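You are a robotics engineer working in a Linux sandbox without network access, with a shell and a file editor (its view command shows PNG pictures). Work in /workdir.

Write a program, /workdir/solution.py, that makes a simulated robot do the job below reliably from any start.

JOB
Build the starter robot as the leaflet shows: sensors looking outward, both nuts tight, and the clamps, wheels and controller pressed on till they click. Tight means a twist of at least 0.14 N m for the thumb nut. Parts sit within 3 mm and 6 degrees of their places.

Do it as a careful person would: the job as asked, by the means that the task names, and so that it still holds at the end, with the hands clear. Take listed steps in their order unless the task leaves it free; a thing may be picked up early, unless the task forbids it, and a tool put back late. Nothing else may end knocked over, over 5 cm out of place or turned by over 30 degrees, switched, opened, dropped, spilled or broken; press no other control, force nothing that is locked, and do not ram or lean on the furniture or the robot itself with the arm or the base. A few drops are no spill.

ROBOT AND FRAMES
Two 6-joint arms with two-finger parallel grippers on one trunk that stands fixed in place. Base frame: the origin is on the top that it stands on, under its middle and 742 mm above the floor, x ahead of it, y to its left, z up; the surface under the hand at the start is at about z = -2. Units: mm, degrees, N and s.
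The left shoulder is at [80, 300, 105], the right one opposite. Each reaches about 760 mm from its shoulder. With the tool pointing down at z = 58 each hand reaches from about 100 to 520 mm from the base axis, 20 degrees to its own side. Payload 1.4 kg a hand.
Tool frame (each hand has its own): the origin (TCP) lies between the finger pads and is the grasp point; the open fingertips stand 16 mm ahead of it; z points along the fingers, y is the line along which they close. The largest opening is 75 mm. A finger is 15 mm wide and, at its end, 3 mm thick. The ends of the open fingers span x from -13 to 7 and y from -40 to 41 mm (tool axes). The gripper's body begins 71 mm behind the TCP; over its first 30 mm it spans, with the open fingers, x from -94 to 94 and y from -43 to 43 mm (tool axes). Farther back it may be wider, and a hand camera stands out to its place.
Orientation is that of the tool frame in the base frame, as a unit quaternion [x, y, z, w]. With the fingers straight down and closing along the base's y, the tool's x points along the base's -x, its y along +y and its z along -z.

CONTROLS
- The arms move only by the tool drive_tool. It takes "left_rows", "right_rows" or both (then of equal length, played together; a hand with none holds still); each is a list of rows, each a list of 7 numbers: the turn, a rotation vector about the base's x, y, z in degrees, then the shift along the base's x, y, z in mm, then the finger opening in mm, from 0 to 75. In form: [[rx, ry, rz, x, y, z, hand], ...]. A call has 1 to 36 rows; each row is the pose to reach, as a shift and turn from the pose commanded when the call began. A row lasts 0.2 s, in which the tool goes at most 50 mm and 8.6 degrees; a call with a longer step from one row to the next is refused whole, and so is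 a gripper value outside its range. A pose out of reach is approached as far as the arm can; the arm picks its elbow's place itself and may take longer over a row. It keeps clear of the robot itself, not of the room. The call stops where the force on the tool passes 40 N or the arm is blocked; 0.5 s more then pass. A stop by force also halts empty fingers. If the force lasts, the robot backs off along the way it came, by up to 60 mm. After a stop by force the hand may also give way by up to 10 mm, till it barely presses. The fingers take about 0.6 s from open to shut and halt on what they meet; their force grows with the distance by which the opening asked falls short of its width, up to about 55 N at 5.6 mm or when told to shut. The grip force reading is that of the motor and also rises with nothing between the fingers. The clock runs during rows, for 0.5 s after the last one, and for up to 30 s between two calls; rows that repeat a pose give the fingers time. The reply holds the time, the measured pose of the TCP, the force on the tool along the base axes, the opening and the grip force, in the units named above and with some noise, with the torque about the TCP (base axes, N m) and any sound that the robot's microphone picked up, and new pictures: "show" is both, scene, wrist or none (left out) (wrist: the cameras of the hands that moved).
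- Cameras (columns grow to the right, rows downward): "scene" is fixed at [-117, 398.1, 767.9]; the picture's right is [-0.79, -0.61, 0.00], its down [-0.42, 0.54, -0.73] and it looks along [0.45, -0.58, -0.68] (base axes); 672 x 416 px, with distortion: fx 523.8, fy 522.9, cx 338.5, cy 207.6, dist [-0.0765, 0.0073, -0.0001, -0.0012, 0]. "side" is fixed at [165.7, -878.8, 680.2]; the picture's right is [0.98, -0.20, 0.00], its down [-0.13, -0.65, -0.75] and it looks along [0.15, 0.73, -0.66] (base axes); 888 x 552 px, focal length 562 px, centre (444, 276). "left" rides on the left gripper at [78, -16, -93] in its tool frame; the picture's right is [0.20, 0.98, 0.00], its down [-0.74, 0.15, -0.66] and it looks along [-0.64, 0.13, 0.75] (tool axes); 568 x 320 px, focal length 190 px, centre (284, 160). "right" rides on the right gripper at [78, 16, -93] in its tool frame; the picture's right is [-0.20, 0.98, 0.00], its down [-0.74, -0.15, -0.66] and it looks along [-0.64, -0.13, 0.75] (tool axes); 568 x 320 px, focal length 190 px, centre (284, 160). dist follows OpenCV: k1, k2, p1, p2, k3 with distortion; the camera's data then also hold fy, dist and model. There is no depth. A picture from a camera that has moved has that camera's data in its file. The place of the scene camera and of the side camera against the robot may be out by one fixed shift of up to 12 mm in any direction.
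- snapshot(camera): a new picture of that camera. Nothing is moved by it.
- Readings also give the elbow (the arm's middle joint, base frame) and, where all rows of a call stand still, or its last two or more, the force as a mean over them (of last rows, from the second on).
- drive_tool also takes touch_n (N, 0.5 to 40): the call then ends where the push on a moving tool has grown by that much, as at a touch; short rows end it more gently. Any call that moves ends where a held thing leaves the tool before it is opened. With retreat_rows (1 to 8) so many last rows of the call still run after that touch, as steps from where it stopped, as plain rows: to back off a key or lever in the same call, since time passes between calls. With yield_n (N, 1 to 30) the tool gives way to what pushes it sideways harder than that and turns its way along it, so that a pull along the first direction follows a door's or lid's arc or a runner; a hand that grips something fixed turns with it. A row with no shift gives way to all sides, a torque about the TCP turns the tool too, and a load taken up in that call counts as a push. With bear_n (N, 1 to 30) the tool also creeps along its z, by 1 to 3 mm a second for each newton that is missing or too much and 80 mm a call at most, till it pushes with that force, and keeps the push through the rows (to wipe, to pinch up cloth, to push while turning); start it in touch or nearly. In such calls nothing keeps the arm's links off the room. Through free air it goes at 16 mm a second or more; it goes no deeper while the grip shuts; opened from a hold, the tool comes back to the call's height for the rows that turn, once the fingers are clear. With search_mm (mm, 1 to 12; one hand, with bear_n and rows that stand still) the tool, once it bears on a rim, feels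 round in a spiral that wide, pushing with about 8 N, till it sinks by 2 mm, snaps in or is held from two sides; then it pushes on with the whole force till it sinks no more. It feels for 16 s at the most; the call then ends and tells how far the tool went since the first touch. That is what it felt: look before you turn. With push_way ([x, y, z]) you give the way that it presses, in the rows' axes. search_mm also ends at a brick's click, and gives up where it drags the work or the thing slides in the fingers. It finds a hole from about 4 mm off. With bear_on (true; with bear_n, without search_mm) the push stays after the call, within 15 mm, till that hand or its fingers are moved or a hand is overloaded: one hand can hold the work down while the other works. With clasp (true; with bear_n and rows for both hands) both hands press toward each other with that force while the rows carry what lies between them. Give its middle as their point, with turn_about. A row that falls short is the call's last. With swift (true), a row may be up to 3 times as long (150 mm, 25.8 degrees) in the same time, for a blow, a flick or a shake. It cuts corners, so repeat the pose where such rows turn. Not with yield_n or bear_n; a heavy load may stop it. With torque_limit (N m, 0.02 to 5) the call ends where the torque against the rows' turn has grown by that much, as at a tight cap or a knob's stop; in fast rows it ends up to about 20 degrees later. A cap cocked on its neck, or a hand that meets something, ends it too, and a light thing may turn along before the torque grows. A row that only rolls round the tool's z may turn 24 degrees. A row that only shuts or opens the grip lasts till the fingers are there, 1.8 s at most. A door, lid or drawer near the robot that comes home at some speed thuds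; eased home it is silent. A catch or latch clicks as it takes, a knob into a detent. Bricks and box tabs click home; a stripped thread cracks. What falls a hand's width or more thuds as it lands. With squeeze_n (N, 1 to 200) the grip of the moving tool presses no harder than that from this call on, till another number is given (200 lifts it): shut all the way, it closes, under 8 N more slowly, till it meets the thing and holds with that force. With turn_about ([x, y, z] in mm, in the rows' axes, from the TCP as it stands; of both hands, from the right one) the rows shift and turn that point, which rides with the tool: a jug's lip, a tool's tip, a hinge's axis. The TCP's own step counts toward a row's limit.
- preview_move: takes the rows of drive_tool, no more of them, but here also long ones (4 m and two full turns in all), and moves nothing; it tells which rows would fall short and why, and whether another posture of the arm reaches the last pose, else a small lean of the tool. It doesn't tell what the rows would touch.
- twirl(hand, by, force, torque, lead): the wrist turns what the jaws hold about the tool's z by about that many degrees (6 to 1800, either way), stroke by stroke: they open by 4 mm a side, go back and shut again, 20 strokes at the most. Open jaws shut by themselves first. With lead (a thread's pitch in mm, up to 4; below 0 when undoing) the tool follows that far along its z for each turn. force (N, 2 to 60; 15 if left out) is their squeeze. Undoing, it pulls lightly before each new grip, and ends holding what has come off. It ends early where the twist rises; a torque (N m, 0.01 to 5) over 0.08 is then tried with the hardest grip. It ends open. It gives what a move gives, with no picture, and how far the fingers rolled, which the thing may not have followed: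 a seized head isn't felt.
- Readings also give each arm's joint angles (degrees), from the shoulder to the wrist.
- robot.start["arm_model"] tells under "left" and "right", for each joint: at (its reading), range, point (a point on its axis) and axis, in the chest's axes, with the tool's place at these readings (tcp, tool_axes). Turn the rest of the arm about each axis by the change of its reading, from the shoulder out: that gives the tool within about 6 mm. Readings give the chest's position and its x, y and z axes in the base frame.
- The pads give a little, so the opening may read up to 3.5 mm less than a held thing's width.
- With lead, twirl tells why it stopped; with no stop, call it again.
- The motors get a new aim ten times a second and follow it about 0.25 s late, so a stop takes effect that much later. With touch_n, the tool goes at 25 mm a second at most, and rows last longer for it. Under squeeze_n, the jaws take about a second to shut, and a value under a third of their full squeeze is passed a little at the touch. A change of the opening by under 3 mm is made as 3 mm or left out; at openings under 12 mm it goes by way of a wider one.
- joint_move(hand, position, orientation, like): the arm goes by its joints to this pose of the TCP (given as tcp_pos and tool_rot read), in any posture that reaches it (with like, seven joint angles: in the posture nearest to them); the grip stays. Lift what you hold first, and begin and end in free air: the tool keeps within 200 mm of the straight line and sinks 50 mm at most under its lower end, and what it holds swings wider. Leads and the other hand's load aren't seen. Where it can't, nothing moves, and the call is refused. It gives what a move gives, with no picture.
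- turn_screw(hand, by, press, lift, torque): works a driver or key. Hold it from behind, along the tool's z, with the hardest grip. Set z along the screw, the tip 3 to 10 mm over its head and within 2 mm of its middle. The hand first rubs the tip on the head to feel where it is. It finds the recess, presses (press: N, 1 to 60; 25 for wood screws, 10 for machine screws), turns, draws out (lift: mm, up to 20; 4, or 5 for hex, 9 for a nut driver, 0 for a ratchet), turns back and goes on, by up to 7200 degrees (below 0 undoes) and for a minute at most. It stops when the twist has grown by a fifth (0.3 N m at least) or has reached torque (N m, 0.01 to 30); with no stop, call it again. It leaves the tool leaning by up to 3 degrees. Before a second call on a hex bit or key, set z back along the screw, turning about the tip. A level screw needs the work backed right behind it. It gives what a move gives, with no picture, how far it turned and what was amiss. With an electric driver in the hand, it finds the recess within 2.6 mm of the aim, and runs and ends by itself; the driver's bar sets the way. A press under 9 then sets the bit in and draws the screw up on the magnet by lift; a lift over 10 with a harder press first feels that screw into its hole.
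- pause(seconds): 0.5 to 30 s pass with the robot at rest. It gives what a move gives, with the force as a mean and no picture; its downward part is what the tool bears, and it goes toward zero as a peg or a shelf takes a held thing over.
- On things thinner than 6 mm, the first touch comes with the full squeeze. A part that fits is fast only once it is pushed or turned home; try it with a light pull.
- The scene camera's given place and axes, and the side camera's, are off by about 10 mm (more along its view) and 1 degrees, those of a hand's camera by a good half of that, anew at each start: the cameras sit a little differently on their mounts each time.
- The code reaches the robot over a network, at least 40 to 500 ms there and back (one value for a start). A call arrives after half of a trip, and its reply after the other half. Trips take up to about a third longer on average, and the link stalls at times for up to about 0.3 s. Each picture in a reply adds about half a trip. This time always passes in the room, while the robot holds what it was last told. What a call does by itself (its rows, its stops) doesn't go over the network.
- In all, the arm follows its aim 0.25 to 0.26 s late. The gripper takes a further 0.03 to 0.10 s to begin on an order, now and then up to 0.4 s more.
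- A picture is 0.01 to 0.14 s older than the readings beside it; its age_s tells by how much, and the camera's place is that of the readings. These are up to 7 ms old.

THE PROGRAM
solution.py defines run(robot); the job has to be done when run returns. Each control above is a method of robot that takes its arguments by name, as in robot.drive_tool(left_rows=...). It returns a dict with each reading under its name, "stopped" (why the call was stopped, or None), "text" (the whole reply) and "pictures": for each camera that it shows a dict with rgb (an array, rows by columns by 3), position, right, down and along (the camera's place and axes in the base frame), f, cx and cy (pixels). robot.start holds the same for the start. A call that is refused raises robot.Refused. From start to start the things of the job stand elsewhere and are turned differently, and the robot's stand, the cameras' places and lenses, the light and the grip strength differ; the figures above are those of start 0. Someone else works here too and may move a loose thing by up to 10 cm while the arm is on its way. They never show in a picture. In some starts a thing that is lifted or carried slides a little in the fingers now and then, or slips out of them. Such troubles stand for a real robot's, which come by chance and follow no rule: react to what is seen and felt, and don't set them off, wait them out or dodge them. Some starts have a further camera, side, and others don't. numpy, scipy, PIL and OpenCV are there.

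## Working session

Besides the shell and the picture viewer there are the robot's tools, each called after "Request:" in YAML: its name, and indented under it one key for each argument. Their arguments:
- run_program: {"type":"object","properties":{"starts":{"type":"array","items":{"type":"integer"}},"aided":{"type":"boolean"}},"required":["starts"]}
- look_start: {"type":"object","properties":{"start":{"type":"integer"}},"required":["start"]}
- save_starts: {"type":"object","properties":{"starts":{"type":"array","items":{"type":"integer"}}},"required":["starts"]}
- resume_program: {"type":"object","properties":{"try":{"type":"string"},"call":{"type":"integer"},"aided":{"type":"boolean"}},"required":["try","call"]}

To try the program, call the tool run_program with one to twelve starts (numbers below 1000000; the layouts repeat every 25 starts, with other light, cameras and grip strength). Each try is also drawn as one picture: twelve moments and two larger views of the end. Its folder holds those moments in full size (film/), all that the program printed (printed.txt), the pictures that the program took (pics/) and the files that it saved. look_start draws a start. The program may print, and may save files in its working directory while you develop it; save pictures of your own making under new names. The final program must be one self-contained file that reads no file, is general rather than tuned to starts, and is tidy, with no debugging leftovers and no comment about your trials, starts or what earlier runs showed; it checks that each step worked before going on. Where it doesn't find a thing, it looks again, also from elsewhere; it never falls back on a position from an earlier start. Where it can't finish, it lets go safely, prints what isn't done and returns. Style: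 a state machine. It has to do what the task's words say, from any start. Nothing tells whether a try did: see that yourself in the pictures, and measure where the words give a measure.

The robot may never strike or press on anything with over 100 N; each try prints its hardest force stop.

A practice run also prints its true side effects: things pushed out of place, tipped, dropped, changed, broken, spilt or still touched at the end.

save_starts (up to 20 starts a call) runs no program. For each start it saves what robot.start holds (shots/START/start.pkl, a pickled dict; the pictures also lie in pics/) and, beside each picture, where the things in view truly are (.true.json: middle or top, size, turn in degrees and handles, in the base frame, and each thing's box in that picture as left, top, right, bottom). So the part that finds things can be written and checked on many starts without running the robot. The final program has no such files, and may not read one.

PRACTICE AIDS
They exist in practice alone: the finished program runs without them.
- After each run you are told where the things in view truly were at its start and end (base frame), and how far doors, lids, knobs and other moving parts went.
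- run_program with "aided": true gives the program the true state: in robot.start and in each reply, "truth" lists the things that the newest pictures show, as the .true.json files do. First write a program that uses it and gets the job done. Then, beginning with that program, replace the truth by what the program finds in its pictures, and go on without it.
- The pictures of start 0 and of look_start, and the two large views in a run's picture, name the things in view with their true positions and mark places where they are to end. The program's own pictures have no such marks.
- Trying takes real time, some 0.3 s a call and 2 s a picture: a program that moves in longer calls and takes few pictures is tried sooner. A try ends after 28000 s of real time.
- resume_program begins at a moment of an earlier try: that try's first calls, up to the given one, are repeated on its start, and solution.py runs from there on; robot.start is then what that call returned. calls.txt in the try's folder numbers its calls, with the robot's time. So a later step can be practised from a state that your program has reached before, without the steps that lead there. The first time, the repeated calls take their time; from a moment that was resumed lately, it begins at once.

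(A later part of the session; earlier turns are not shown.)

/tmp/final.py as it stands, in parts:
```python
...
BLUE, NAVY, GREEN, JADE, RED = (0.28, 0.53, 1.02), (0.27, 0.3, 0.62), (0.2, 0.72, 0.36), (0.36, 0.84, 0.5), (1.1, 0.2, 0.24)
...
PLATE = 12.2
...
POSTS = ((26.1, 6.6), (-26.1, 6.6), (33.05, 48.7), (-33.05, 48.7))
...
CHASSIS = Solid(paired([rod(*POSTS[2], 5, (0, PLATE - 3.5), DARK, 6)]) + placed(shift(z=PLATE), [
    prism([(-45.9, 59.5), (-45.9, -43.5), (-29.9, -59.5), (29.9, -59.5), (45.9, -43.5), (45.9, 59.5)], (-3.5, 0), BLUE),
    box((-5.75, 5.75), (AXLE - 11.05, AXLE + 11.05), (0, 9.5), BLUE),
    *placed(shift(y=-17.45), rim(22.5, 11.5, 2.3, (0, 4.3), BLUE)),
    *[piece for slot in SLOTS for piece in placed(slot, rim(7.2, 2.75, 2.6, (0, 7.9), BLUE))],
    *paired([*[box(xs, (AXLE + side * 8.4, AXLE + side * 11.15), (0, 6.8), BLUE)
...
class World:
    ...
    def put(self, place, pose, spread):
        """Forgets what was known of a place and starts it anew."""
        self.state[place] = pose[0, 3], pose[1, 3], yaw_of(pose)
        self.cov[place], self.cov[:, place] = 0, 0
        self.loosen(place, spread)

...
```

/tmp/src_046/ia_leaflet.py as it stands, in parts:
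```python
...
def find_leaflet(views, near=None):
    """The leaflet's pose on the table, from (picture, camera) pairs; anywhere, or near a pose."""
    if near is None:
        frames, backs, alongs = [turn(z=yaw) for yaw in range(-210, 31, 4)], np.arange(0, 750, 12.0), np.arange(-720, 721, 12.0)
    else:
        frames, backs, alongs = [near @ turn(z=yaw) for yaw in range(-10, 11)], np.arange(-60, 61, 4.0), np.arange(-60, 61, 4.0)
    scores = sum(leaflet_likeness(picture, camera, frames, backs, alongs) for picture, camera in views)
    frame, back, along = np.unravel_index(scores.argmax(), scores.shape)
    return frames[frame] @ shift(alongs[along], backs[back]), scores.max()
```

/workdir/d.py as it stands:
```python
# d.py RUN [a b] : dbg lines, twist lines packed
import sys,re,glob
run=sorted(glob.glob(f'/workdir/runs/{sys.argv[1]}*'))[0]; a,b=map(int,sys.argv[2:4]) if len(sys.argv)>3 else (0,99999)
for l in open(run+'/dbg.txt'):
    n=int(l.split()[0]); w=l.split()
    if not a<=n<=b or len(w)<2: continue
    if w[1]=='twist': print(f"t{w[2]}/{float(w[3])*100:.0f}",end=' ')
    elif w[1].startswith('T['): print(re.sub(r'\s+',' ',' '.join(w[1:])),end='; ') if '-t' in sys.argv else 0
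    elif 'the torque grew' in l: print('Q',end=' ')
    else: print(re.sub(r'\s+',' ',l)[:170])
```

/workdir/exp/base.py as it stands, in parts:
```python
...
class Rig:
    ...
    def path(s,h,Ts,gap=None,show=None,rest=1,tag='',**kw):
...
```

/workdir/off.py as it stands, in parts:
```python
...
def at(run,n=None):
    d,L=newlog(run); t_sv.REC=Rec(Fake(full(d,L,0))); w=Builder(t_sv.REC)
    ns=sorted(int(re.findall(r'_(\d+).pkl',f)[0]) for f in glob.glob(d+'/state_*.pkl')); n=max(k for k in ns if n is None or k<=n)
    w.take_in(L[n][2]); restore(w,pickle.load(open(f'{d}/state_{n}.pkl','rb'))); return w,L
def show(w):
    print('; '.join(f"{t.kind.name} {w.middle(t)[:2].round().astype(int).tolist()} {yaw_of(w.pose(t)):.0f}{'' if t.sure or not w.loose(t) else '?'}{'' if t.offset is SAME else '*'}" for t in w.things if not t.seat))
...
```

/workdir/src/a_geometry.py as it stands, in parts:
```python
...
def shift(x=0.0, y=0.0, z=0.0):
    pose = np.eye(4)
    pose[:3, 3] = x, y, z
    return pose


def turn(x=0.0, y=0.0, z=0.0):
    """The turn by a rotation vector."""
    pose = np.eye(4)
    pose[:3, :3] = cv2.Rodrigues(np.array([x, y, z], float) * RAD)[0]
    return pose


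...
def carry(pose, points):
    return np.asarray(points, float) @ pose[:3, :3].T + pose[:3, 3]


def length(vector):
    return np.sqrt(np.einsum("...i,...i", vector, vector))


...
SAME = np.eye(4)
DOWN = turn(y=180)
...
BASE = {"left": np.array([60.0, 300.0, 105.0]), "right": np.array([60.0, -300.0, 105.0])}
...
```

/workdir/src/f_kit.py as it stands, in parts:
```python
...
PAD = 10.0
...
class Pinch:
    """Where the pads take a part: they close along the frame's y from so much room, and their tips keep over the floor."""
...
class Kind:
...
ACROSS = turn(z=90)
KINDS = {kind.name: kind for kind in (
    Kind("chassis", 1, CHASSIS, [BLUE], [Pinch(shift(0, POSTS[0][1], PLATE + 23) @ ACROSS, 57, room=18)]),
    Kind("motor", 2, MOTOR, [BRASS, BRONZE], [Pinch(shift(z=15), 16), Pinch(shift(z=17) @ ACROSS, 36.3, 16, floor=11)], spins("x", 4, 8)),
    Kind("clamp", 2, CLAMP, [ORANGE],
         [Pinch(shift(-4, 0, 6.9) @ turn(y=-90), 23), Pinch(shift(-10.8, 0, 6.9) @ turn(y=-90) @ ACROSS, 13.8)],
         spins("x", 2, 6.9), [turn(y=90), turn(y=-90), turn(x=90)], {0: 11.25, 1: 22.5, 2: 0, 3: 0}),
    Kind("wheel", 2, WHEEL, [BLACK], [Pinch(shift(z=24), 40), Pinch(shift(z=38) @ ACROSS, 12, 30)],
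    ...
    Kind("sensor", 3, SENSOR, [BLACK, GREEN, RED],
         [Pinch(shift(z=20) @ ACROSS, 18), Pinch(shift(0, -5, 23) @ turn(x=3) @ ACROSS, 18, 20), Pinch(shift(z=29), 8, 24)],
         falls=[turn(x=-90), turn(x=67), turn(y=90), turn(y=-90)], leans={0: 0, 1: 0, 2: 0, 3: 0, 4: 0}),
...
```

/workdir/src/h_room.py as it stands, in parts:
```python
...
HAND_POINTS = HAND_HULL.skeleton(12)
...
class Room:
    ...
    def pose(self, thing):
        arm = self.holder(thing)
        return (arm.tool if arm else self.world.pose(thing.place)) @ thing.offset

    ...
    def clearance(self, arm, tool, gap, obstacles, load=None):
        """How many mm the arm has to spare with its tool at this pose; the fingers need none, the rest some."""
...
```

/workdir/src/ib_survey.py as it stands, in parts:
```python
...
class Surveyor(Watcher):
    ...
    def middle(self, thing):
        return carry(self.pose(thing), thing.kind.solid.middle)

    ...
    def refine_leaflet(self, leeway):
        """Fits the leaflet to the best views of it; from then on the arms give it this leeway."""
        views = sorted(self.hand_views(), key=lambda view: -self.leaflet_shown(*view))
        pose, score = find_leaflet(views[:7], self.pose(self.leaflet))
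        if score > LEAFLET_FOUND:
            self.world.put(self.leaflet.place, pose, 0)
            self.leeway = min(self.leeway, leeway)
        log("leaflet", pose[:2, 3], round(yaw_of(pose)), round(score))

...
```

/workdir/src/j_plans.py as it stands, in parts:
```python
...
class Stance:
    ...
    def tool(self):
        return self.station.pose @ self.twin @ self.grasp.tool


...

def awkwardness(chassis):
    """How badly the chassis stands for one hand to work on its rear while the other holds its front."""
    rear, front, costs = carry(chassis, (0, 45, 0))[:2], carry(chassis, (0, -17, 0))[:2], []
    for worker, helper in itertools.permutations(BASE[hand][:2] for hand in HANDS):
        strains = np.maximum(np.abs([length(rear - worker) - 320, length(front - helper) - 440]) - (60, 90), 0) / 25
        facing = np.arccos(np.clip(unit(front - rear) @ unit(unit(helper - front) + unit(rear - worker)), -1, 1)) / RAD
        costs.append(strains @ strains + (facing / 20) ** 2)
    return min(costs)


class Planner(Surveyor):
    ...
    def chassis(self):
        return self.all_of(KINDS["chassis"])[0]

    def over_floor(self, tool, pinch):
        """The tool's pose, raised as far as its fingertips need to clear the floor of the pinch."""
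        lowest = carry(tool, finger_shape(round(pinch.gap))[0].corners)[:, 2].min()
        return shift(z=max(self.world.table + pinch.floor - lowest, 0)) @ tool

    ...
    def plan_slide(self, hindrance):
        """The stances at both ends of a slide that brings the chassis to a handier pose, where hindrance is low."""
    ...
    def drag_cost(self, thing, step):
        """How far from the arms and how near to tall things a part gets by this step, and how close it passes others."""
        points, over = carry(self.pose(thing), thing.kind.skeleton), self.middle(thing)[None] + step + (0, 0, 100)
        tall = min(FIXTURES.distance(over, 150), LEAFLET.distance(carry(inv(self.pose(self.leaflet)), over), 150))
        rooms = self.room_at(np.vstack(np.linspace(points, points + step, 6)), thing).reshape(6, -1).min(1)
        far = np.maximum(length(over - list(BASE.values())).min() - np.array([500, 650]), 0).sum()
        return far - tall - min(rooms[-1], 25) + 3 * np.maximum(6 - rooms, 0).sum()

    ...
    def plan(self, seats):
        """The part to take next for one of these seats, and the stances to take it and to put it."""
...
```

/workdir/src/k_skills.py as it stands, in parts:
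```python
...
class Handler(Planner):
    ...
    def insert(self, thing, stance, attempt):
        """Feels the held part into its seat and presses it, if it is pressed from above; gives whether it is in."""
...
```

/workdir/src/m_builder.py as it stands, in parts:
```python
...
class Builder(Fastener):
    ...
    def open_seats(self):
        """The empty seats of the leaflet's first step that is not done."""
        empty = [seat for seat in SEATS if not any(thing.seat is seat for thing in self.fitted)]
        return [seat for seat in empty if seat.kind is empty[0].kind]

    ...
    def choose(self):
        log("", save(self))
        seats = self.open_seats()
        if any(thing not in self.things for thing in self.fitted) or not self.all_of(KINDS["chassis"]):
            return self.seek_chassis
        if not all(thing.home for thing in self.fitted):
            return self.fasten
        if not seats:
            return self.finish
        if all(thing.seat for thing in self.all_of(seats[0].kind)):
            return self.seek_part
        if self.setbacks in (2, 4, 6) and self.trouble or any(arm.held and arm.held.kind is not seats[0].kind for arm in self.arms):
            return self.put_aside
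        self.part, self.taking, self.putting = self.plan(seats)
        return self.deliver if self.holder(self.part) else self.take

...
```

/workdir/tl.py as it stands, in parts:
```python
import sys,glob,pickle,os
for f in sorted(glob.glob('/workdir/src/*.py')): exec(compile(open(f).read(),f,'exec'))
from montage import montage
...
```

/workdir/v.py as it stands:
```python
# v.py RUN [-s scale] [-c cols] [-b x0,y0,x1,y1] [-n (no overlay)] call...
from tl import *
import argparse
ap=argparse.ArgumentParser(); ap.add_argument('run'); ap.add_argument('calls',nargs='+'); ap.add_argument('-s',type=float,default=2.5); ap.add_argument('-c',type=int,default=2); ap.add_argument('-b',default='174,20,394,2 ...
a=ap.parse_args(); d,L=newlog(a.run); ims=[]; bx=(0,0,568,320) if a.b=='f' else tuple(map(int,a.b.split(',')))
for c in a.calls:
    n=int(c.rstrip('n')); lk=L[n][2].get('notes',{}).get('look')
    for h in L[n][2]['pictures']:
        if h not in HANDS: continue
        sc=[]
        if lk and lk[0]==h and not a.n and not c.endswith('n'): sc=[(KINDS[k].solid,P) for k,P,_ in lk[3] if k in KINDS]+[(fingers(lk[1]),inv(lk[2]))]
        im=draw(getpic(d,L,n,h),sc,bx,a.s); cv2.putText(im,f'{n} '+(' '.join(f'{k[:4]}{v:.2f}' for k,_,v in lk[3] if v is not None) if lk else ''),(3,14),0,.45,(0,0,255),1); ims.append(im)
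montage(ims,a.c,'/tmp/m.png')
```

```bash
cd /workdir && python3 - <<'E'
import sys; sys.path.insert(0,'/workdir'); from ed import *
sub('src/ia_leaflet.py',"np.arange(-60, 61, 4.0), np.arange(-60, 61, 4.0)","np.arange(-60, 61, 4.0), np.arange(-140, 141, 4.0)")
sub('src/ib_survey.py',"views[:7]","views[:10]")
E
cat src/h_room.py; cat tl.py | head -20
```

```text
# ------------------------------------------------------------------ the room that the arms have

HAND_HULL = Solid([box((-92, 13), (-50, 50), (-110, -55), DARK), box((-88, -55), (-45, 45), (-60, -45), DARK),
                   box((55, 97), (-36, 36), (-130, -82), DARK), rod(-44, 0, 36, (-250, -110), DARK, 8)])
HAND_POINTS = HAND_HULL.skeleton(12)
HAND = Kind("hand", 0, Solid(HAND_HULL.pieces + fingers(0).pieces))
LINK = Kind("link", 0, Solid([rod(0, 0, 55, (-45, 45), DARK, 8)]))
MAST = (-5, 0)
FIXTURES = Solid([rod(0, 0, 54, (-9, 52), DARK), rod(0, 0, 43, (52, 108), DARK), rod(*MAST, 28, (108, 700), DARK),
                  *[rod(*BASE[hand][:2], radius, heights, DARK) for hand in HANDS for radius, heights in ((42, (0, 60)), (55, (60, 170)))]])
FOOTED = Solid(FIXTURES.pieces + [box((14, 106), (BASE[hand][1] - 108, BASE[hand][1] + 108), (-5, 4), DARK) for hand in HANDS])
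AMPLE, FAR = 22.0, 33.0
SURROUNDINGS = Solid([box((-2000, 2000), (200, 900), (-900, 2000), DARK), box((330, 2000), (130, 900), (-900, 2000), DARK),
                      box((-2000, -680), (-90, 900), (-900, 310), DARK)])
INWARD = {"left": -1, "right": 1}
DRAWN_IN, TUCKED, UPRIGHT, LEANED_BACK = (0, 102, 80), (-10, 121, 81), (-28, 95, 80), (-43, 92, 80)
FOLDS = DRAWN_IN, TUCKED, UPRIGHT, LEANED_BACK
SCATTER = np.array([18, 15, 15, 12, 8, 30])


def folded(swing, fold=TUCKED, roll=0.0):
    """The posture in which the shoulder, elbow and wrist take this fold."""
    return np.r_[swing, fold, 0, np.clip(roll, -45, 45)]


def link_points(hand, joints):
    """Points along the middle of an arm, from its shoulder by way of its wrist motor to its camera."""
    frames = joint_frames(hand, joints)
    marks = [*(frame[:3, 3] for frame in frames[1:4]), *carry(frames[4], [(-50, 0, 0), (0, 0, 0)]),
             *carry(frames[-1], [(-50, 0, -70), (0, 0, -25), (55, 0, -95)])]
    return np.vstack([np.linspace(a, b, int(length(b - a) / 35) + 2) for a, b in zip(marks, marks[1:])])


@functools.lru_cache(maxsize=None)
def finger_shape(gap):
    solid = fingers(gap, padded=True)
    return solid, solid.skeleton(3)


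def gap_between(one, other, pose):
    """The distance between two (solid, points) pairs, the other at pose in the frame of the one."""
    if length(carry(pose, other[0].middle) - one[0].middle) > one[0].radius + other[0].radius + FAR:
        return FAR
    return min(one[0].distance(carry(pose, other[1]), FAR), other[0].distance(carry(inv(pose), one[1]), FAR))


def paced(postures, spares):
    """Some of the closely spaced postures of a leg: more of them near its ends and where there is little room."""
    index = 0
    while index < len(postures):
        index += int(np.clip(min(min(spares[index:index + 6]) / 5, 1 + index, (len(postures) - index + 1) / 2), 1, 4))
        yield postures[index - 1]


class Room:
    """The arms and the things, and the free ways among them."""

    def __init__(self, robot):
        self.robot, self.world, self.things, self.upset, self.clicked = robot, World(), [], set(), False
        self.setbacks = self.slides = self.drags = self.stops = self.drops = self.leeway = 0
        self.dice = np.random.default_rng(0)
        self.arms = [Arm(hand, self.world, self.call) for hand in HANDS]
        self.take_in(robot.start)

    def take_in(self, reply):
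        for arm in self.arms:
            arm.read(reply)
        self.clicked |= bool(re.search("click|snap", str(reply.get("heard"))))
        for arm in self.arms:
            if arm.held and arm.gap < min(arm.grasp.pinch.width - 5, 6):
                raise Lost(arm.held)
        return reply

    def call(self, control, **arguments):
        try:
            return self.take_in(getattr(self.robot, control)(**arguments))
        except self.robot.Refused as refusal:
            raise Refusal(f"{control} was refused: {refusal}")

    def other(self, arm):
        return self.arms[arm is self.arms[0]]

    def holder(self, thing):
        return next((arm for arm in self.arms if arm.held is thing), None)

    def pose(self, thing):
        arm = self.holder(thing)
        return (arm.tool if arm else self.world.pose(thing.place)) @ thing.offset

    def add(self, kind, rest, pose, spread):
        thing = Thing(kind, self.world.new_place(), rest)
        self.world.put(thing.place, pose @ inv(rest), spread)
        self.things.append(thing)
        return thing

    def obstacles(self, *ignored):
        """The kinds and poses of the things that lie about, and of an arm that is at work."""
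        obstacles = [(thing.kind, self.pose(thing)) for thing in self.things if thing not in ignored and not self.holder(thing)]
        obstacles += [(kind, pose @ shift(x, -self.leeway)) for kind, pose in obstacles
                      for x in (-self.leeway, self.leeway) if x and kind.name == "leaflet"]
        for arm in self.arms:
            if arm.busy and arm not in ignored:
                obstacles += [(HAND, arm.tool)] + [(LINK, shift(*point)) for point in link_points(arm.hand, arm.joints)[:-11:2]]
        return obstacles

    def clearance(self, arm, tool, gap, obstacles, load=None):
        """How many mm the arm has to spare with its tool at this pose; the fingers need none, the rest some."""
        table, back, hand, tips = self.world.table, inv(tool), (HAND_HULL, HAND_POINTS), finger_shape(round(gap))
        hull = carry(tool, HAND_POINTS)
        spare = [AMPLE, carry(tool, tips[0].corners)[:, 2].min() - table, hull[:, 2].min() - table - 3,
                 FIXTURES.distance(np.vstack([hull, carry(tool, tips[0].corners)]), FAR) - 6 + self.setbacks]
        if load:
            spare.append(carry(tool @ load.offset, load.kind.solid.corners)[:, 2].min() - table)
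        for kind, pose in obstacles:
            shape, tall = (kind.solid, kind.skeleton), kind.name == "leaflet"
            spare += [gap_between(tips, shape, back @ pose) - 8 * tall, gap_between(hand, shape, back @ pose) - 3 - 8 * tall]
            if tall:
                links = link_points(arm.hand, inverse(arm.hand, tool))[7:-8]
                wall = min(SURROUNDINGS.distance(carry(inv(pose), links), 80) - 45, SURROUNDINGS.distance(carry(inv(pose), hull), 80) - 15,
                           length(links[:, :2] - MAST).min() - 75)
                spare += [kind.solid.distance(carry(inv(pose), links), 80) - 50, max(wall, wall / 3)]
            if load:
                spare.append(gap_between((load.kind.solid, load.kind.skeleton), shape, inv(load.offset) @ back @ pose))
        return min(spare)

    def raised(self, arm, joints, height):
        """The posture with the tool lifted to this height."""
        pose = forward(arm.hand, joints)
        return np.clip(inverse(arm.hand, shift(z=max(height - pose[2, 3], 0)) @ pose), LOWEST + 4, HIGHEST - 4)

    def detours(self, arm, start, goal):
        """Ever more roundabout lists of postures to pass between two others."""
        yield []
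        for drawn_in in ([], *([folded(joints[0], fold, joints[5]) for joints in (start, goal)] for fold in FOLDS)):
            for height in (85, 110, 140):
                yield [self.raised(arm, start, height), *drawn_in, self.raised(arm, goal, height)]
        for _ in range(200):
            yield [self.raised(arm, joints + (folded(joints[0]) - joints) * self.dice.random() + self.dice.normal(0, SCATTER), 100)
                   for joints in (start, goal)]

    def route(self, arm, goal, gap):
        """Postures that lead to the posture goal through free air, with more room the farther they are from the two ends."""
        start, obstacles, ways = arm.joints, self.obstacles(arm), []

        def spare(joints):
            bumps = [length(joint_frames(arm.hand, joints)[4][:3, 3] - bump) / 2 - 15 for bump in arm.bumps]
            return min([self.clearance(arm, self.world.tool(arm.hand, joints), gap, obstacles, arm.held), *bumps])

        ends = np.array([forward(arm.hand, joints)[:3, 3] for joints in (start, goal)])
        least = np.array([spare(start), spare(goal)]) - 1
        floor = min(8, *least) - self.setbacks
        for detour in self.detours(arm, start, goal):
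            legs = [postures_between(arm.hand, a, b, 11) for a, b in itertools.pairwise([start, *detour, goal])]
            postures = np.vstack(legs)
            spares = list(itertools.takewhile(lambda room: room >= floor, map(spare, postures)))
            if len(spares) == len(postures):
                away = np.array([length(ends - forward(arm.hand, joints)[:3, 3]) for joints in postures])
                wished = np.minimum(least + away / 2, np.maximum(least, 0) + away / 5).min(1).clip(max=18)
                shares = np.split(spares, np.cumsum([len(leg) for leg in legs]))
                ways.append(((wished - spares).max(), [joints for leg in zip(legs, shares) for joints in paced(*leg)]))
                ways.sort(key=lambda way: way[0])
                if ways[0][0] < len(ways):
                    break
        if not ways:
            raise Trouble(f"the {arm.hand} arm has no free way")
        return ways[0][1] + [goal]

    def travel(self, arm, goal, opening=None, **options):
        """Takes the arm to the posture goal; the other arm first gets out of its way, unless it is at work."""
        postures = self.route(arm, goal, max(arm.gap, opening or 0))
        if not self.other(arm).busy:
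            self.make_way(self.other(arm), np.vstack([link_points(arm.hand, joints) for joints in postures]))
        return self.follow(arm, postures, opening, **options)

    def make_way(self, arm, swept):
        """Folds the arm and swings it aside if it is near these points."""
        def distance(joints):
            return length(link_points(arm.hand, joints)[:, None] - swept).min()

        aside = [folded(swing * INWARD[arm.hand], fold) for fold in (TUCKED, DRAWN_IN) for swing in sorted(range(-120, 106, 15), key=abs)]
        for joints in sorted([arm.joints, *aside], key=lambda joints: -min(distance(joints) + 8 * (joints is arm.joints), 215)):
            if distance(joints) < 115:
                break
            if joints is arm.joints:
                return
            if self.clearance(arm, self.world.tool(arm.hand, joints), arm.gap, self.obstacles(arm)) > 5:
                with contextlib.suppress(Trouble):
                    self.follow(arm, self.route(arm, joints, arm.gap))
                    return
        raise Trouble(f"the {arm.hand} arm cannot get out of the way")

    def follow(self, arm, postures, opening=None, **options):
        """Plays the postures, and goes on after a row that fell a little short; backs off what blocks the arm, and notes where."""
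        start, goal = arm.joints, postures[-1]
        if (np.abs(arm.lag - arm.free_lag) > STICKING).any():
            arm.anchor()
        for _ in range(5):
            reply = arm.play(postures + [goal] * ("show" in options), opening, **options)
            misses = np.abs(np.subtract(postures, arm.joints)).max(1)
            if reply["stopped"] or "meet" in reply["text"]:
                arm.bumps.append(joint_frames(arm.hand, postures[min(misses.argmin() + 1, len(misses) - 1)])[4][:3, 3])
                if reply["stopped"]:
                    arm.send([start, *postures][max(misses.argmin() - 1, 0):][:1])
                break
            if misses[-1] < 5 or length(apart(forward(arm.hand, arm.joints), forward(arm.hand, goal))) < 12:
                arm.free_lag = arm.lag
                return reply
            postures = postures[misses.argmin() + 1:] or [goal]
        raise Trouble(f"the {arm.hand} arm did not arrive")


import sys,glob,pickle,os
for f in sorted(glob.glob('/workdir/src/*.py')): exec(compile(open(f).read(),f,'exec'))
from montage import montage
np.set_printoptions(precision=2,suppress=True,linewidth=200)
def load(run):
    L=pickle.load(open(f'/workdir/runs/{run}/log.pkl','rb'))
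    for d in L:
        for p in d['pictures'].values(): p['rgb']=cv2.imdecode(p['rgb'],1)
    return L
def campose(p):
    T=np.eye(4);T[:3,0]=p['right'];T[:3,1]=p['down'];T[:3,2]=p['along'];T[:3,3]=p['position']
    u,_,v=np.linalg.svd(T[:3,:3]);T[:3,:3]=u@v
    return T
def proj(p,X):
    c=carry(inv(campose(p)),X);return c[...,:2]/c[...,2:]*p['f']+[p['cx'],p['cy']]
def crop(im,c,r,s,g=1.0):
    M=np.array([[s,0,(r-c[0])*s],[0,s,(r-c[1])*s]],float)
    o=cv2.warpAffine(im,M,(int(2*r*s),int(2*r*s)),flags=cv2.INTER_CUBIC)
    return (255*(o[...,::-1]/255.)**g).astype(np.uint8)
def rd(d,h):
```

```bash
cd /workdir && python3 - <<'E'
import sys; sys.path.insert(0,'/workdir'); from ed import *
sub('f','''    Kind("chassis", 1, CHASSIS, [BLUE], [Pinch(shift(0, POSTS[0][1], PLATE + 23) @ ACROSS, 57, room=18)]),
''','''    Kind("chassis", 1, CHASSIS, [BLUE],
         [Pinch(shift(0, POSTS[0][1], PLATE + 23) @ ACROSS, 57, room=18),
          *[Pinch(slot @ shift(z=PLATE + 8) @ way, width, 120, floor=PLATE + 2)
            for slot in SLOTS for way, width in ((SAME, 10.7), (ACROSS, 19.6))]]),
''')
E
cat > t_a.py <<'E'
from off import *
w,L=at('057_start93',59); show(w)
t=time.time()
a,b=w.plan_slide(w.turning_cost); print(time.time()-t,a.grasp.pinch.width,a.tool[:3,2],a.tool[:3,3],b.tool[:3,3],a.cost,b.cost)
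w.world.put(w.chassis.place,b.station.pose,2)
try: w.plan(w.open_seats())
except Trouble as e: print(repr(e))
a,b=w.plan_slide(w.turning_cost); print(time.time()-t,a.grasp.pinch.width,a.tool[:3,2],a.tool[:3,3],b.tool[:3,3],a.cost,b.cost)
E
python3 t_a.py; grep -n "def turning_cost" -A22 src/l_fastening.py
```

```text
leaflet [565, 225] -4; motor [576, -166] 26; sensor [556, -44] -5; nut [531, 1] 2; sensor [566, 60] -131; spacer [670, 0] 1; sensor [736, 42] -102; nut [816, 137] 1?; wheel [624, -252] -23; chassis [765, -265] -34; strip [784, -43] 176; motor [461, -85] 148; deck [273, 33] 5; clamp [309, 112] 38; wheel [317, -123] -170; controller [185, 24] -77; spacer [377, -125] -0; battery [428, 85] 114; clamp [428, -23] -13; spacer [281, -200] 0; spacer [524, -245] -0
slide right [   0.    0.   60. -120.  150.    0.] 478 157 250 315
1.8798675537109375 19.6 [ 0.7  0.1 -0.7] [ 707.2 -282.8   22.1] [ 631.7 -173.4   22.1] 65.0625 249.63910161951972
plan motor 156 right [ 575.8 -166.1] [654.4 -79.3] [-45, -45]
slide right [   0.    0.   90. -150.  135.    0.] 157 33 158 223
4.126869201660156 10.7 [ 0.7 -0.2 -0.7] [ 627.4 -164.4   22.1] [544.4   3.2  22.1] 65.0625 158.40449410597517
91:    def turning_cost(self, chassis):
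92-        """How toilsome the loose nuts would be to turn with the chassis at this pose."""
93-        with self.world.supposing(self.chassis.place, chassis):
94-            strokes = [len(self.plan_turning(nut)[1]) for nut in self.fitted if nut.seat.hold == "thread" and not nut.home]
95-        return sum(max(150 / (stroke + 0.5) - 9, 0) for stroke in strokes)
96-
97-    def twist(self, arm, nut, angles):
98-        """Turns a nut through one stroke, in ever smaller steps as it comes down and grows tight, and lets go."""
99-        lag, angle, twists = arm.lag, angles[0], [0]
100-        arm.grip(0, squeeze_n=200)
101-        if abs(arm.gap - ON_THREAD.pinch.width) > 4:
102-            arm.grip(ON_THREAD.pinch.gap)
103-            raise Lost(nut) if self.setbacks else Trouble("the fingers missed the nut")
104-        while angle < angles[-1] and not nut.home:
105-            step = min(3 if nut.twist > SNUG_TWIST else max(THREAD - 150 - nut.screwed, 16), angles[-1] - angle)
106-            postures = [arm.joints_for(self.nut_tool(nut, mark)) for mark in np.linspace(angle, angle + step, int(step / 8.1) + 2)]
107-            arm.send([joints + lag + arm.strain(joints, self.middle(nut), (0, 0, -2)) for joints in postures])
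108-            angle, nut.screwed, nut.twist = angle + step, nut.screwed + step, max(arm.torque[2], nut.twist - 0.02)
109-            twists.append(arm.torque[2])
110-            nut.home = np.mean(twists[-2:]) > TIGHT_TWIST
111-        log("  twist", len(twists) - 1, np.mean(twists[-2:]))
112-        arm.send([arm.joints + lag], ON_THREAD.pinch.gap)
113-
```

```bash
cd /workdir && grep -H " plan " runs/05[3-7]_start*/dbg.txt | awk '$4>70' | cut -c6-140 | head -50; grep -h " plan " runs/05[3-7]_start*/dbg.txt | wc -l
```

```text
055_start77/dbg.txt:657 plan sensor 156 right [  60.3 -194. ] [ 362.4 -186. ] [34, 34]
055_start77/dbg.txt:661 plan sensor 164 right [  60.3 -194. ] [ 368.2 -211.6] [34, 34]
055_start77/dbg.txt:665 plan sensor 181 right [  60.3 -194. ] [243.2 -61.6] [34, 34]
055_start77/dbg.txt:668 plan sensor 179 right [  60.3 -194. ] [ 368.2 -211.6] [0, 0]
055_start77/dbg.txt:677 plan sensor 193 right [  56.4 -192.6] [ 343.2 -111.6] [-11, -11]
055_start77/dbg.txt:691 plan sensor 184 right [  56.6 -193.5] [324.  -27.4] [11, 11]
055_start78/dbg.txt:71 plan clamp 78 left [352.5 244.5] [435.  293.1] [-34, 34]
055_start78/dbg.txt:74 plan clamp 78 left [342.5  89.9] [285. 450.] [0, 0]
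055_start78/dbg.txt:144 plan clamp 76 left [407.5 211.5] [285. -75.] [0, 0]
057_start124/dbg.txt:371 plan clamp 76 left [392.5 170.7] [130.1  95.1] [-34, 34]
057_start96/dbg.txt:603 plan spacer 96 left [ 154.7 -163.6] [385. 212.] [-23, -23]
057_start96/dbg.txt:616 plan spacer 99 right [ 158.8 -152.8] [368.5 -41.5] [0, 0]
577
```

```bash
cd /workdir && python3 - <<'E'
import sys; sys.path.insert(0,'/workdir'); from ed import *
sub('m','''        if not all(thing.home for thing in self.fitted):
            return self.fasten
''','''        if not self.fitted and self.slides < 2 and remoteness(self.middle(self.chassis)) > 520:
            return self.shift_chassis
        if not all(thing.home for thing in self.fitted):
            return self.fasten
''')
sub('j','''def awkwardness(chassis):''','''def remoteness(point):
    """How far a point is from the foot of the nearer arm."""
    return length(point - list(BASE.values())).min()


def awkwardness(chassis):''')
sub('j',"np.maximum(length(over - list(BASE.values())).min() - np.array([500, 650]), 0).sum()","np.maximum(remoteness(over) - np.array([500, 650]), 0).sum()")
E
cat t_tilt.py; python3 d.py 057_start92 380 470 | cut -c1-170 | head -30
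```

```text
from tl import *
H=collections.defaultdict(collections.Counter)
for run in sorted(os.path.basename(r) for g in sys.argv[1:] for r in glob.glob(f'runs/{g}')):
    if not os.path.exists(f'runs/{run}/log.pkl') or 'is built' not in open(f'runs/{run}/printed.txt').read(): continue
    d,L=newlog(run); T=next(e[2]['truth'] for e in L[::-1] if 'truth' in e[2])
    for t in T:
        if t['name'].split()[-1] in('sensor','battery','spacer','board','clamp'): H[t['name']][t['tilt']]+=1
for k in H: print(k,sorted(H[k].items()))
385 plan sensor 27 right [ -4. -179.5] [185. 0.] [22, 22] 
389 TROUBLE Lost('the sensor is not where it was') [('take', 2670), ('pick', 2119), ('straddle', 2113), ('watch', 2100)] 
393 plan sensor 30 right [ -4.9 -179.5] [185. 0.] [22, 22] 
406 picked -0.8 [ 0. 0.2 0. -0.4 -0.1 2. ] 
413 set -0.1 
415 release 9.0 0.3 
417 looking after sensor 
422 TROUBLE Unhandy('no hand can take the sensor') [('choose', 2915), ('choose', 2646), ('plan', 2072)] 
422 drag sensor [156.7 -1.6 3.9] 0 43.77185578335707 [ 0. -0.1 -1. ] 13 
433 dragged 27.3 [ 65.1 -54.6 0. ] [ 64.1 -53.7 0.8] 
438 TROUBLE Unhandy('no hand can take the sensor') [('choose', 2915), ('choose', 2646), ('plan', 2072)] 
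438 drag sensor [220.3 -54.1 3.7] 0 46.63857460248059 [-0.1 0.1 -1. ] 13 
448 dragged 29.2 [20.7 7.5 0. ] [20.4 6. 1.8] 
453 TROUBLE Unhandy('no hand can take the sensor') [('choose', 2915), ('choose', 2646), ('plan', 2072)] 
453 drag sensor [241.2 -47.4 3.6] 0 47.035478696391465 [ 0. 0. -1.] 13 
462 dragged 30.0 [16.9 14.1 0. ] [16.8 15. -0.1] 
467 TROUBLE Unhandy('no hand can take the sensor') [('choose', 2915), ('choose', 2646), ('plan', 2072)] 
467 drag sensor [257.6 -30.9 3.6] 0 0 [ 0.3 -0. -0.9] 6 
```

```bash
cd /workdir && cat > t_a.py <<'E'
from off import *
w,L=at('057_start92',453); show(w)
k=KINDS['sensor']; arm=w.arms[1]; T=w.world.table
def cl(pose,pinch,flip,tilt):
    tool=pose@pinch.frame@turn(z=flip)@turn(y=tilt)@DOWN@shift(z=-PAD); t2=w.over_floor(tool,pinch)
    return round(w.clearance(arm,t2,pinch.gap,[]),1),round(carry(t2,HAND_POINTS)[:,2].min()-T,1),round(t2[2,3]-tool[2,3],1)
for y,z in ((-5,23),(-5,27),(-5,28),(-6,27),(-4,28),(-3,28),(-4,29)):
  for a in (-1,0,1,2):
    p=Pinch(shift(0,y,z)@turn(x=a)@ACROSS,18)
    best=max(((cl(shift(300,-100,T)@k.rests[1],p,f,t),cl(shift(300,-100,T),p,f,t),f,t) for f in (0,180) for t in (-45,45)),key=lambda r:min(r[0][0],r[1][0]))
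    print(y,z,a,best)
E
python3 t_a.py | sed 's/np.float64//g'
```

```text
leaflet [492, -110] -140; spacer [342, 142] -6; deck [571, 181] -143; chassis [250, 113] 129; spacer [346, 199] 5; spacer [381, 238] -8; nut [191, -146] 6; spacer [265, 273] 3; controller [218, 325] -155; strip [104, -101] 41; nut [488, 61] -0; wheel stand [502, 236] 64; wheel stand [122, 55] -148; sensor [241, -47] 94*
-5 23 -1 (((2.3), (5.3), (2.1)), ((-1.6), (1.4), (0.0)), 180, 45)
-5 23 0 (((2.6), (7.7), (2.1)), ((-3.3), (-0.3), (0.0)), 180, 45)
-5 23 1 (((2.6), (10.0), (2.1)), ((-5.1), (-2.1), (0.0)), 180, 45)
-5 23 2 (((2.6), (12.3), (2.1)), ((-6.8), (-3.8), (0.0)), 180, 45)
-5 27 -1 (((2.3), (5.3), (2.1)), ((2.4), (5.4), (0.0)), 180, 45)
-5 27 0 (((2.6), (7.7), (2.1)), ((0.7), (3.7), (0.0)), 180, 45)
-5 27 1 (((2.6), (10.0), (2.1)), ((-1.1), (1.9), (0.0)), 180, 45)
-5 27 2 (((2.6), (12.3), (2.1)), ((-2.8), (0.2), (0.0)), 180, 45)
-5 28 -1 (((2.3), (5.3), (2.1)), ((3.4), (6.4), (0.0)), 180, 45)
-5 28 0 (((2.6), (7.7), (2.1)), ((1.7), (4.7), (0.0)), 180, 45)
-5 28 1 (((2.6), (10.0), (2.1)), ((-0.1), (2.9), (0.0)), 180, 45)
-5 28 2 (((2.6), (12.3), (2.1)), ((-1.8), (1.2), (0.0)), 180, 45)
-6 27 -1 (((2.3), (5.3), (1.1)), ((2.4), (5.4), (0.0)), 180, 45)
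-6 27 0 (((2.6), (7.7), (1.1)), ((0.7), (3.7), (0.0)), 180, 45)
-6 27 1 (((2.6), (10.0), (1.1)), ((-1.1), (1.9), (0.0)), 180, 45)
-6 27 2 (((2.6), (12.3), (1.1)), ((-2.8), (0.2), (0.0)), 180, 45)
-4 28 -1 (((2.3), (5.3), (3.1)), ((3.4), (6.4), (0.0)), 180, 45)
-4 28 0 (((2.6), (7.7), (3.1)), ((1.7), (4.7), (0.0)), 180, 45)
-4 28 1 (((2.6), (10.0), (3.1)), ((-0.1), (2.9), (0.0)), 180, 45)
-4 28 2 (((2.6), (12.3), (3.1)), ((-1.8), (1.2), (0.0)), 180, 45)
-3 28 -1 (((2.3), (5.3), (4.1)), ((3.4), (6.4), (0.0)), 180, 45)
-3 28 0 (((2.6), (7.7), (4.1)), ((1.7), (4.7), (0.0)), 180, 45)
-3 28 1 (((2.6), (10.0), (4.1)), ((-0.1), (2.9), (0.0)), 180, 45)
-3 28 2 (((2.6), (12.3), (4.1)), ((-1.8), (1.2), (0.0)), 180, 45)
-4 29 -1 (((2.3), (5.3), (3.1)), ((4.4), (7.4), (0.0)), 180, 45)
-4 29 0 (((2.6), (7.7), (3.1)), ((2.7), (5.7), (0.0)), 180, 45)
-4 29 1 (((2.6), (10.0), (3.1)), ((0.9), (3.9), (0.0)), 180, 45)
-4 29 2 (((2.6), (12.3), (3.1)), ((-0.8), (2.2), (0.0)), 180, 45)
```

```bash
cd /workdir && python3 - <<'E'
import sys; sys.path.insert(0,'/workdir'); from ed import *
sub('f','''Pinch(shift(0, -5, 23) @ turn(x=3) @ ACROSS, 18, 20), Pinch(shift(z=29), 8, 24)],''','''Pinch(shift(0, -5, 23) @ turn(x=3) @ ACROSS, 18, 20), Pinch(shift(z=29), 8, 24),
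          Pinch(shift(0, -6.5, 27) @ turn(x=-1) @ ACROSS, 18, 30)],''')
E
cat > t_a.py <<'E'
from off import *
for n in (422,453,555):
  w,L=at('057_start92',n); t=time.time()
  try: th,a,b=w.plan(w.open_seats()); print(a.grasp.pinch.cost,b.station.seat, time.time()-t)
  except Trouble as e: print(repr(e))
E
python3 t_a.py; python3 d.py 057_start100 530 1000 | cut -c1-150 | grep -v "^[0-9]* in \|wiggled" | head -70
```

```text
plan sensor 114 right [156.7  -1.6] [349.  -0.] [0, 0]
0.0 None 0.5030529499053955
plan sensor 115 right [241.2 -47.4] [349.  -0.] [0, 0]
0.0 None 0.5600230693817139
plan sensor 123 left [382.7  78.4] [300.1 -34.9] [0, 0]
0.0 None 0.6155064105987549
530 picked -0.8 [-0. 0.1 0.2 0.6 -0. 1.2] 
538 above [ 0. 0.1 0.3 -0.1 2.2 15.6] T[287, -225, 21]-16/0 [ 0 5 16]/0 
553 above [-0.2 0.2 0. 0.4 -0.8 15.1] T[287, -225, 21]-16/0 [ 1 3 14]/0 
572 above [ 0.2 0.1 -0.3 0.6 2.3 15.7] T[287, -225, 21]-16/0 [ 0 5 16]/0 
586 above [-0.1 0.4 -0.2 1.3 0.5 14.2] T[287, -225, 21]-16/0 [ 2 3 14]/0 
605 above [ 0.1 -0.1 0.1 0.2 -1.5 15.6] T[287, -225, 21]-16/0 [ 0 2 16]/3 
622 above [-0.1 0.4 -0.1 -0.2 1.8 15.3] T[287, -225, 21]-16/0 [ 0 6 14]/3 
622 TROUBLE Trouble('the deck does not go in') [('deliver', 2675), ('fit', 2412)] 
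624 plan deck 3 right [ 302.9 -197.6] [ 303.9 -197.8] [-11] 
628 above [ 0. 0.1 0.1 0.3 0.6 15.3] T[287, -225, 21]-16/0 [ 0 4 14]/3 
646 above [-0.1 -0.3 0.1 -0.6 0.4 15.3] T[287, -225, 21]-16/0 [ 0 4 14]/3 
661 above [ 0.1 -0.2 0.1 0.7 -0.1 15.7] T[287, -225, 21]-16/0 [ 0 4 16]/3 
681 above [ 0.1 -0.2 -0. -0.4 -0.8 15.3] T[287, -225, 21]-16/0 [ 0 2 14]/3 
698 above [ 0.2 -0.5 0. 2.2 0.9 17.1] T[287, -225, 21]-16/0 [ 2 4 16]/4 
719 above [ 0.1 0.1 -0.1 0.4 -1.3 16.3] T[287, -225, 21]-16/0 [ 1 2 16]/4 
719 TROUBLE Trouble('the deck does not go in') [('deliver', 2675), ('fit', 2412)] 
726 set 1.6 
728 release 10.0 -0.3 
730 plan deck 10 right [236.3 25.7] [ 303.5 -198.7] [-11, -11] 
739 picked -0.8 [-0.1 0. 0.2 0.6 -0.1 1.4] 
745 above [-0.1 0.1 0. 0.5 0.5 15. ] T[287, -225, 21]-16/0 [ 0 4 14]/0 
759 above [-0.1 -0.1 -0.2 0.9 -0.1 16. ] T[287, -224, 21]-16/0 [ 2 3 16]/0 
775 above [-0.1 0.1 -0.2 -0.6 0.8 14.6] T[287, -224, 21]-16/0 [ 0 4 14]/0 
788 above [-0.1 0.2 0.1 1. 0.8 14.7] T[287, -223, 21]-16/0 [ 1 5 14]/0 
810 above [-0. -0.2 -0. 0.5 -0.7 16.4] T[287, -222, 21]-16/0 [ 1 2 16]/1 
823 above [ 0. 0. 0.1 -1.5 0.9 14.2] T[287, -222, 21]-16/0 [-1 0 14]/0 
823 TROUBLE Trouble('the deck does not go in') [('deliver', 2675), ('fit', 2412)] 
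825 plan deck 7 right [ 300.7 -199.5] [ 303. -198.5] [-11] 
829 above [-0. 0.1 0.3 -0.1 -0.4 14.6] T[287, -222, 21]-16/0 [ 1 3 14]/1 
848 above [ 0.2 -0.4 0. 0.4 0.8 16.1] T[287, -222, 21]-16/0 [ 1 4 16]/1 
866 above [-0.2 0.1 0.1 0.9 1.7 15.9] T[287, -222, 21]-16/0 [ 2 3 16]/1 
884 above [-0.1 -0.2 -0.2 -0.1 -0.4 15.9] T[287, -222, 21]-16/0 [ 1 3 16]/1 
900 pushed [-0.3 -0.3 0.2 0.5 0.2 0.4] 6 T[287, -223, 21]-16/0 [1 0 0]/0 
902 release 10.0 0.2 
903 fitted deck True 0.4 0.56 T[287, -223, 21]-16/0 [0 1 0]/0 
903 plan nut 0 right [ 344.3 -572.5] [ 277.1 -169.5] [0, 0] 
915 picked -1.3 [-0. 0.4 -0. 0.5 0.1 2.9] 
921 above [-0. -0.2 -0.2 0.1 0.3 13.8] T[287, -223, 21]-16/0 [ 0 1 12]/2 
930 release 10.0 0.5 
931 fitted nut False 5.6 0.6 T[287, -225, 21]-16/0 [-1 0 5]/0 
931 brace ('left', 105) 0 
931 TROUBLE Awkward('the two hands have no room at the nut') [('fasten', 2734), ('screw_down', 2571)] 
931 slide right [ 0. 0. 15. -15. 150. 0.] 63 5 10 19 
943 release 4.800000000000001 0.1 
945 brace ('right', 21) 80 
955 > left hand out of reach, approached as far as the arm can: row 18 (row 18: the arm would meet the other arm; short by 10.0 mm and 2.0 degrees) 
955 TROUBLE Trouble('the left arm did not arrive') [('fasten', 2734), ('screw_down', 2577), ('straddle', 2110), ('travel', 1133)] 
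957 brace ('right', 23) 72 
967 > left hand out of reach, approached as far as the arm can: row 36 (row 36: the arm would meet the other arm; short by 5.0 mm and 0.0 degrees) 
967 TROUBLE Trouble('the left arm did not arrive') [('fasten', 2734), ('screw_down', 2577), ('straddle', 2110), ('travel', 1133)] 
969 brace ('right', 24) 72 
978 > left hand out of reach, approached as far as the arm can: row 25 (row 25: the arm would meet the other arm; short by 9.0 mm and 2.0 degrees) 
978 TROUBLE Trouble('the left arm did not arrive') [('fasten', 2734), ('screw_down', 2577), ('straddle', 2110), ('travel', 1133)] 
980 brace ('right', 30) 8 
980 TROUBLE Awkward('the two hands have no room at the nut') [('fasten', 2734), ('screw_down', 2571)] 
982 slide left [ 0. 0. 15. -30. 135. -0.] 5 0 4 13 
992 release 4.600000000000001 0.4 
994 brace ('right', 28) 104 
```

```bash
cd /workdir && python3 d.py 057_start100 536 575 | cut -c1-130 | head -36; python3 v.py 057_start100 -c 538 745 && echo ok
```

```text
538 above [ 0. 0.1 0.3 -0.1 2.2 15.6] T[287, -225, 21]-16/0 [ 0 5 16]/0 
539 in [ 0.3 0.2 0.1 -0.5 0.9 13.3] [0.1 0.7 2.8] T[287, -225, 21]-16/0 [ 0 4 12]/0 
540 in [ 0.3 0. -0.7 -0.6 1.7 13.4] [1.6 1.1 3.7] T[287, -225, 21]-16/0 [-1 3 12]/0 
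543 wiggled [ 0.6 0.1 -0.7 1.5 -1.1 13.2] [0.3 0.5 2.8] T[287, -225, 21]-16/0 [ 1 2 12]/1 
544 in [ 0.3 0. -0.4 0.8 -4.1 13.4] [ 0.8 -0.5 2.7] T[287, -225, 21]-16/0 [ 1 2 12]/1 
547 wiggled [ 0. 0.1 -0.2 -0.3 0.7 13.5] [-0.1 -1.7 3.7] T[287, -225, 21]-16/0 [ 1 6 14]/0 
548 in [ 0. 0. -0.5 0.5 4.2 13.4] [0.3 0.7 3.1] T[287, -225, 21]-16/0 [ 1 6 14]/0 
553 above [-0.2 0.2 0. 0.4 -0.8 15.1] T[287, -225, 21]-16/0 [ 1 3 14]/0 
554 in [ 0.3 -0.1 -0.4 2.2 1.7 13.2] [0.3 1.5 3.9] T[287, -225, 21]-16/0 [ 3 3 12]/0 
555 in [ 0.7 -0.6 -0.5 2.3 0.3 13.6] [-0.2 -0.5 4.2] T[287, -225, 21]-16/0 [ 3 3 14]/1 
560 wiggled [ 1.5 -1.5 -0.4 -1. -1.2 13.8] [1. 0.5 3. ] T[287, -225, 21]-16/0 [ 0 2 14]/2 
561 in [ 0.5 -0.5 -0.5 0.1 -1.8 13.5] [-0.5 -0.6 4.3] T[287, -225, 21]-16/0 [ 0 2 14]/1 
564 wiggled [ 0.1 -0.3 -0.2 -0.3 2. 13.4] [-0.5 -1.4 4.4] T[287, -225, 21]-16/0 [ 0 6 14]/1 
565 in [ 0.5 -0.4 -0.4 0.1 3.4 13.5] [ 0.2 -0.4 3.8] T[287, -225, 21]-16/0 [ 0 6 14]/1 
572 above [ 0.2 0.1 -0.3 0.6 2.3 15.7] T[287, -225, 21]-16/0 [ 0 5 16]/0 
573 in [ 0.5 -0.3 0.7 -0.5 0.2 13.4] [0.4 1.5 4.5] T[287, -225, 21]-16/0 [-1 3 12]/1 
574 in [ 0.6 -0.3 0.6 -1.5 -0.7 13.3] [-0.6 -0.9 2.9] T[287, -225, 21]-16/0 [-2 3 12]/1 
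ok
```

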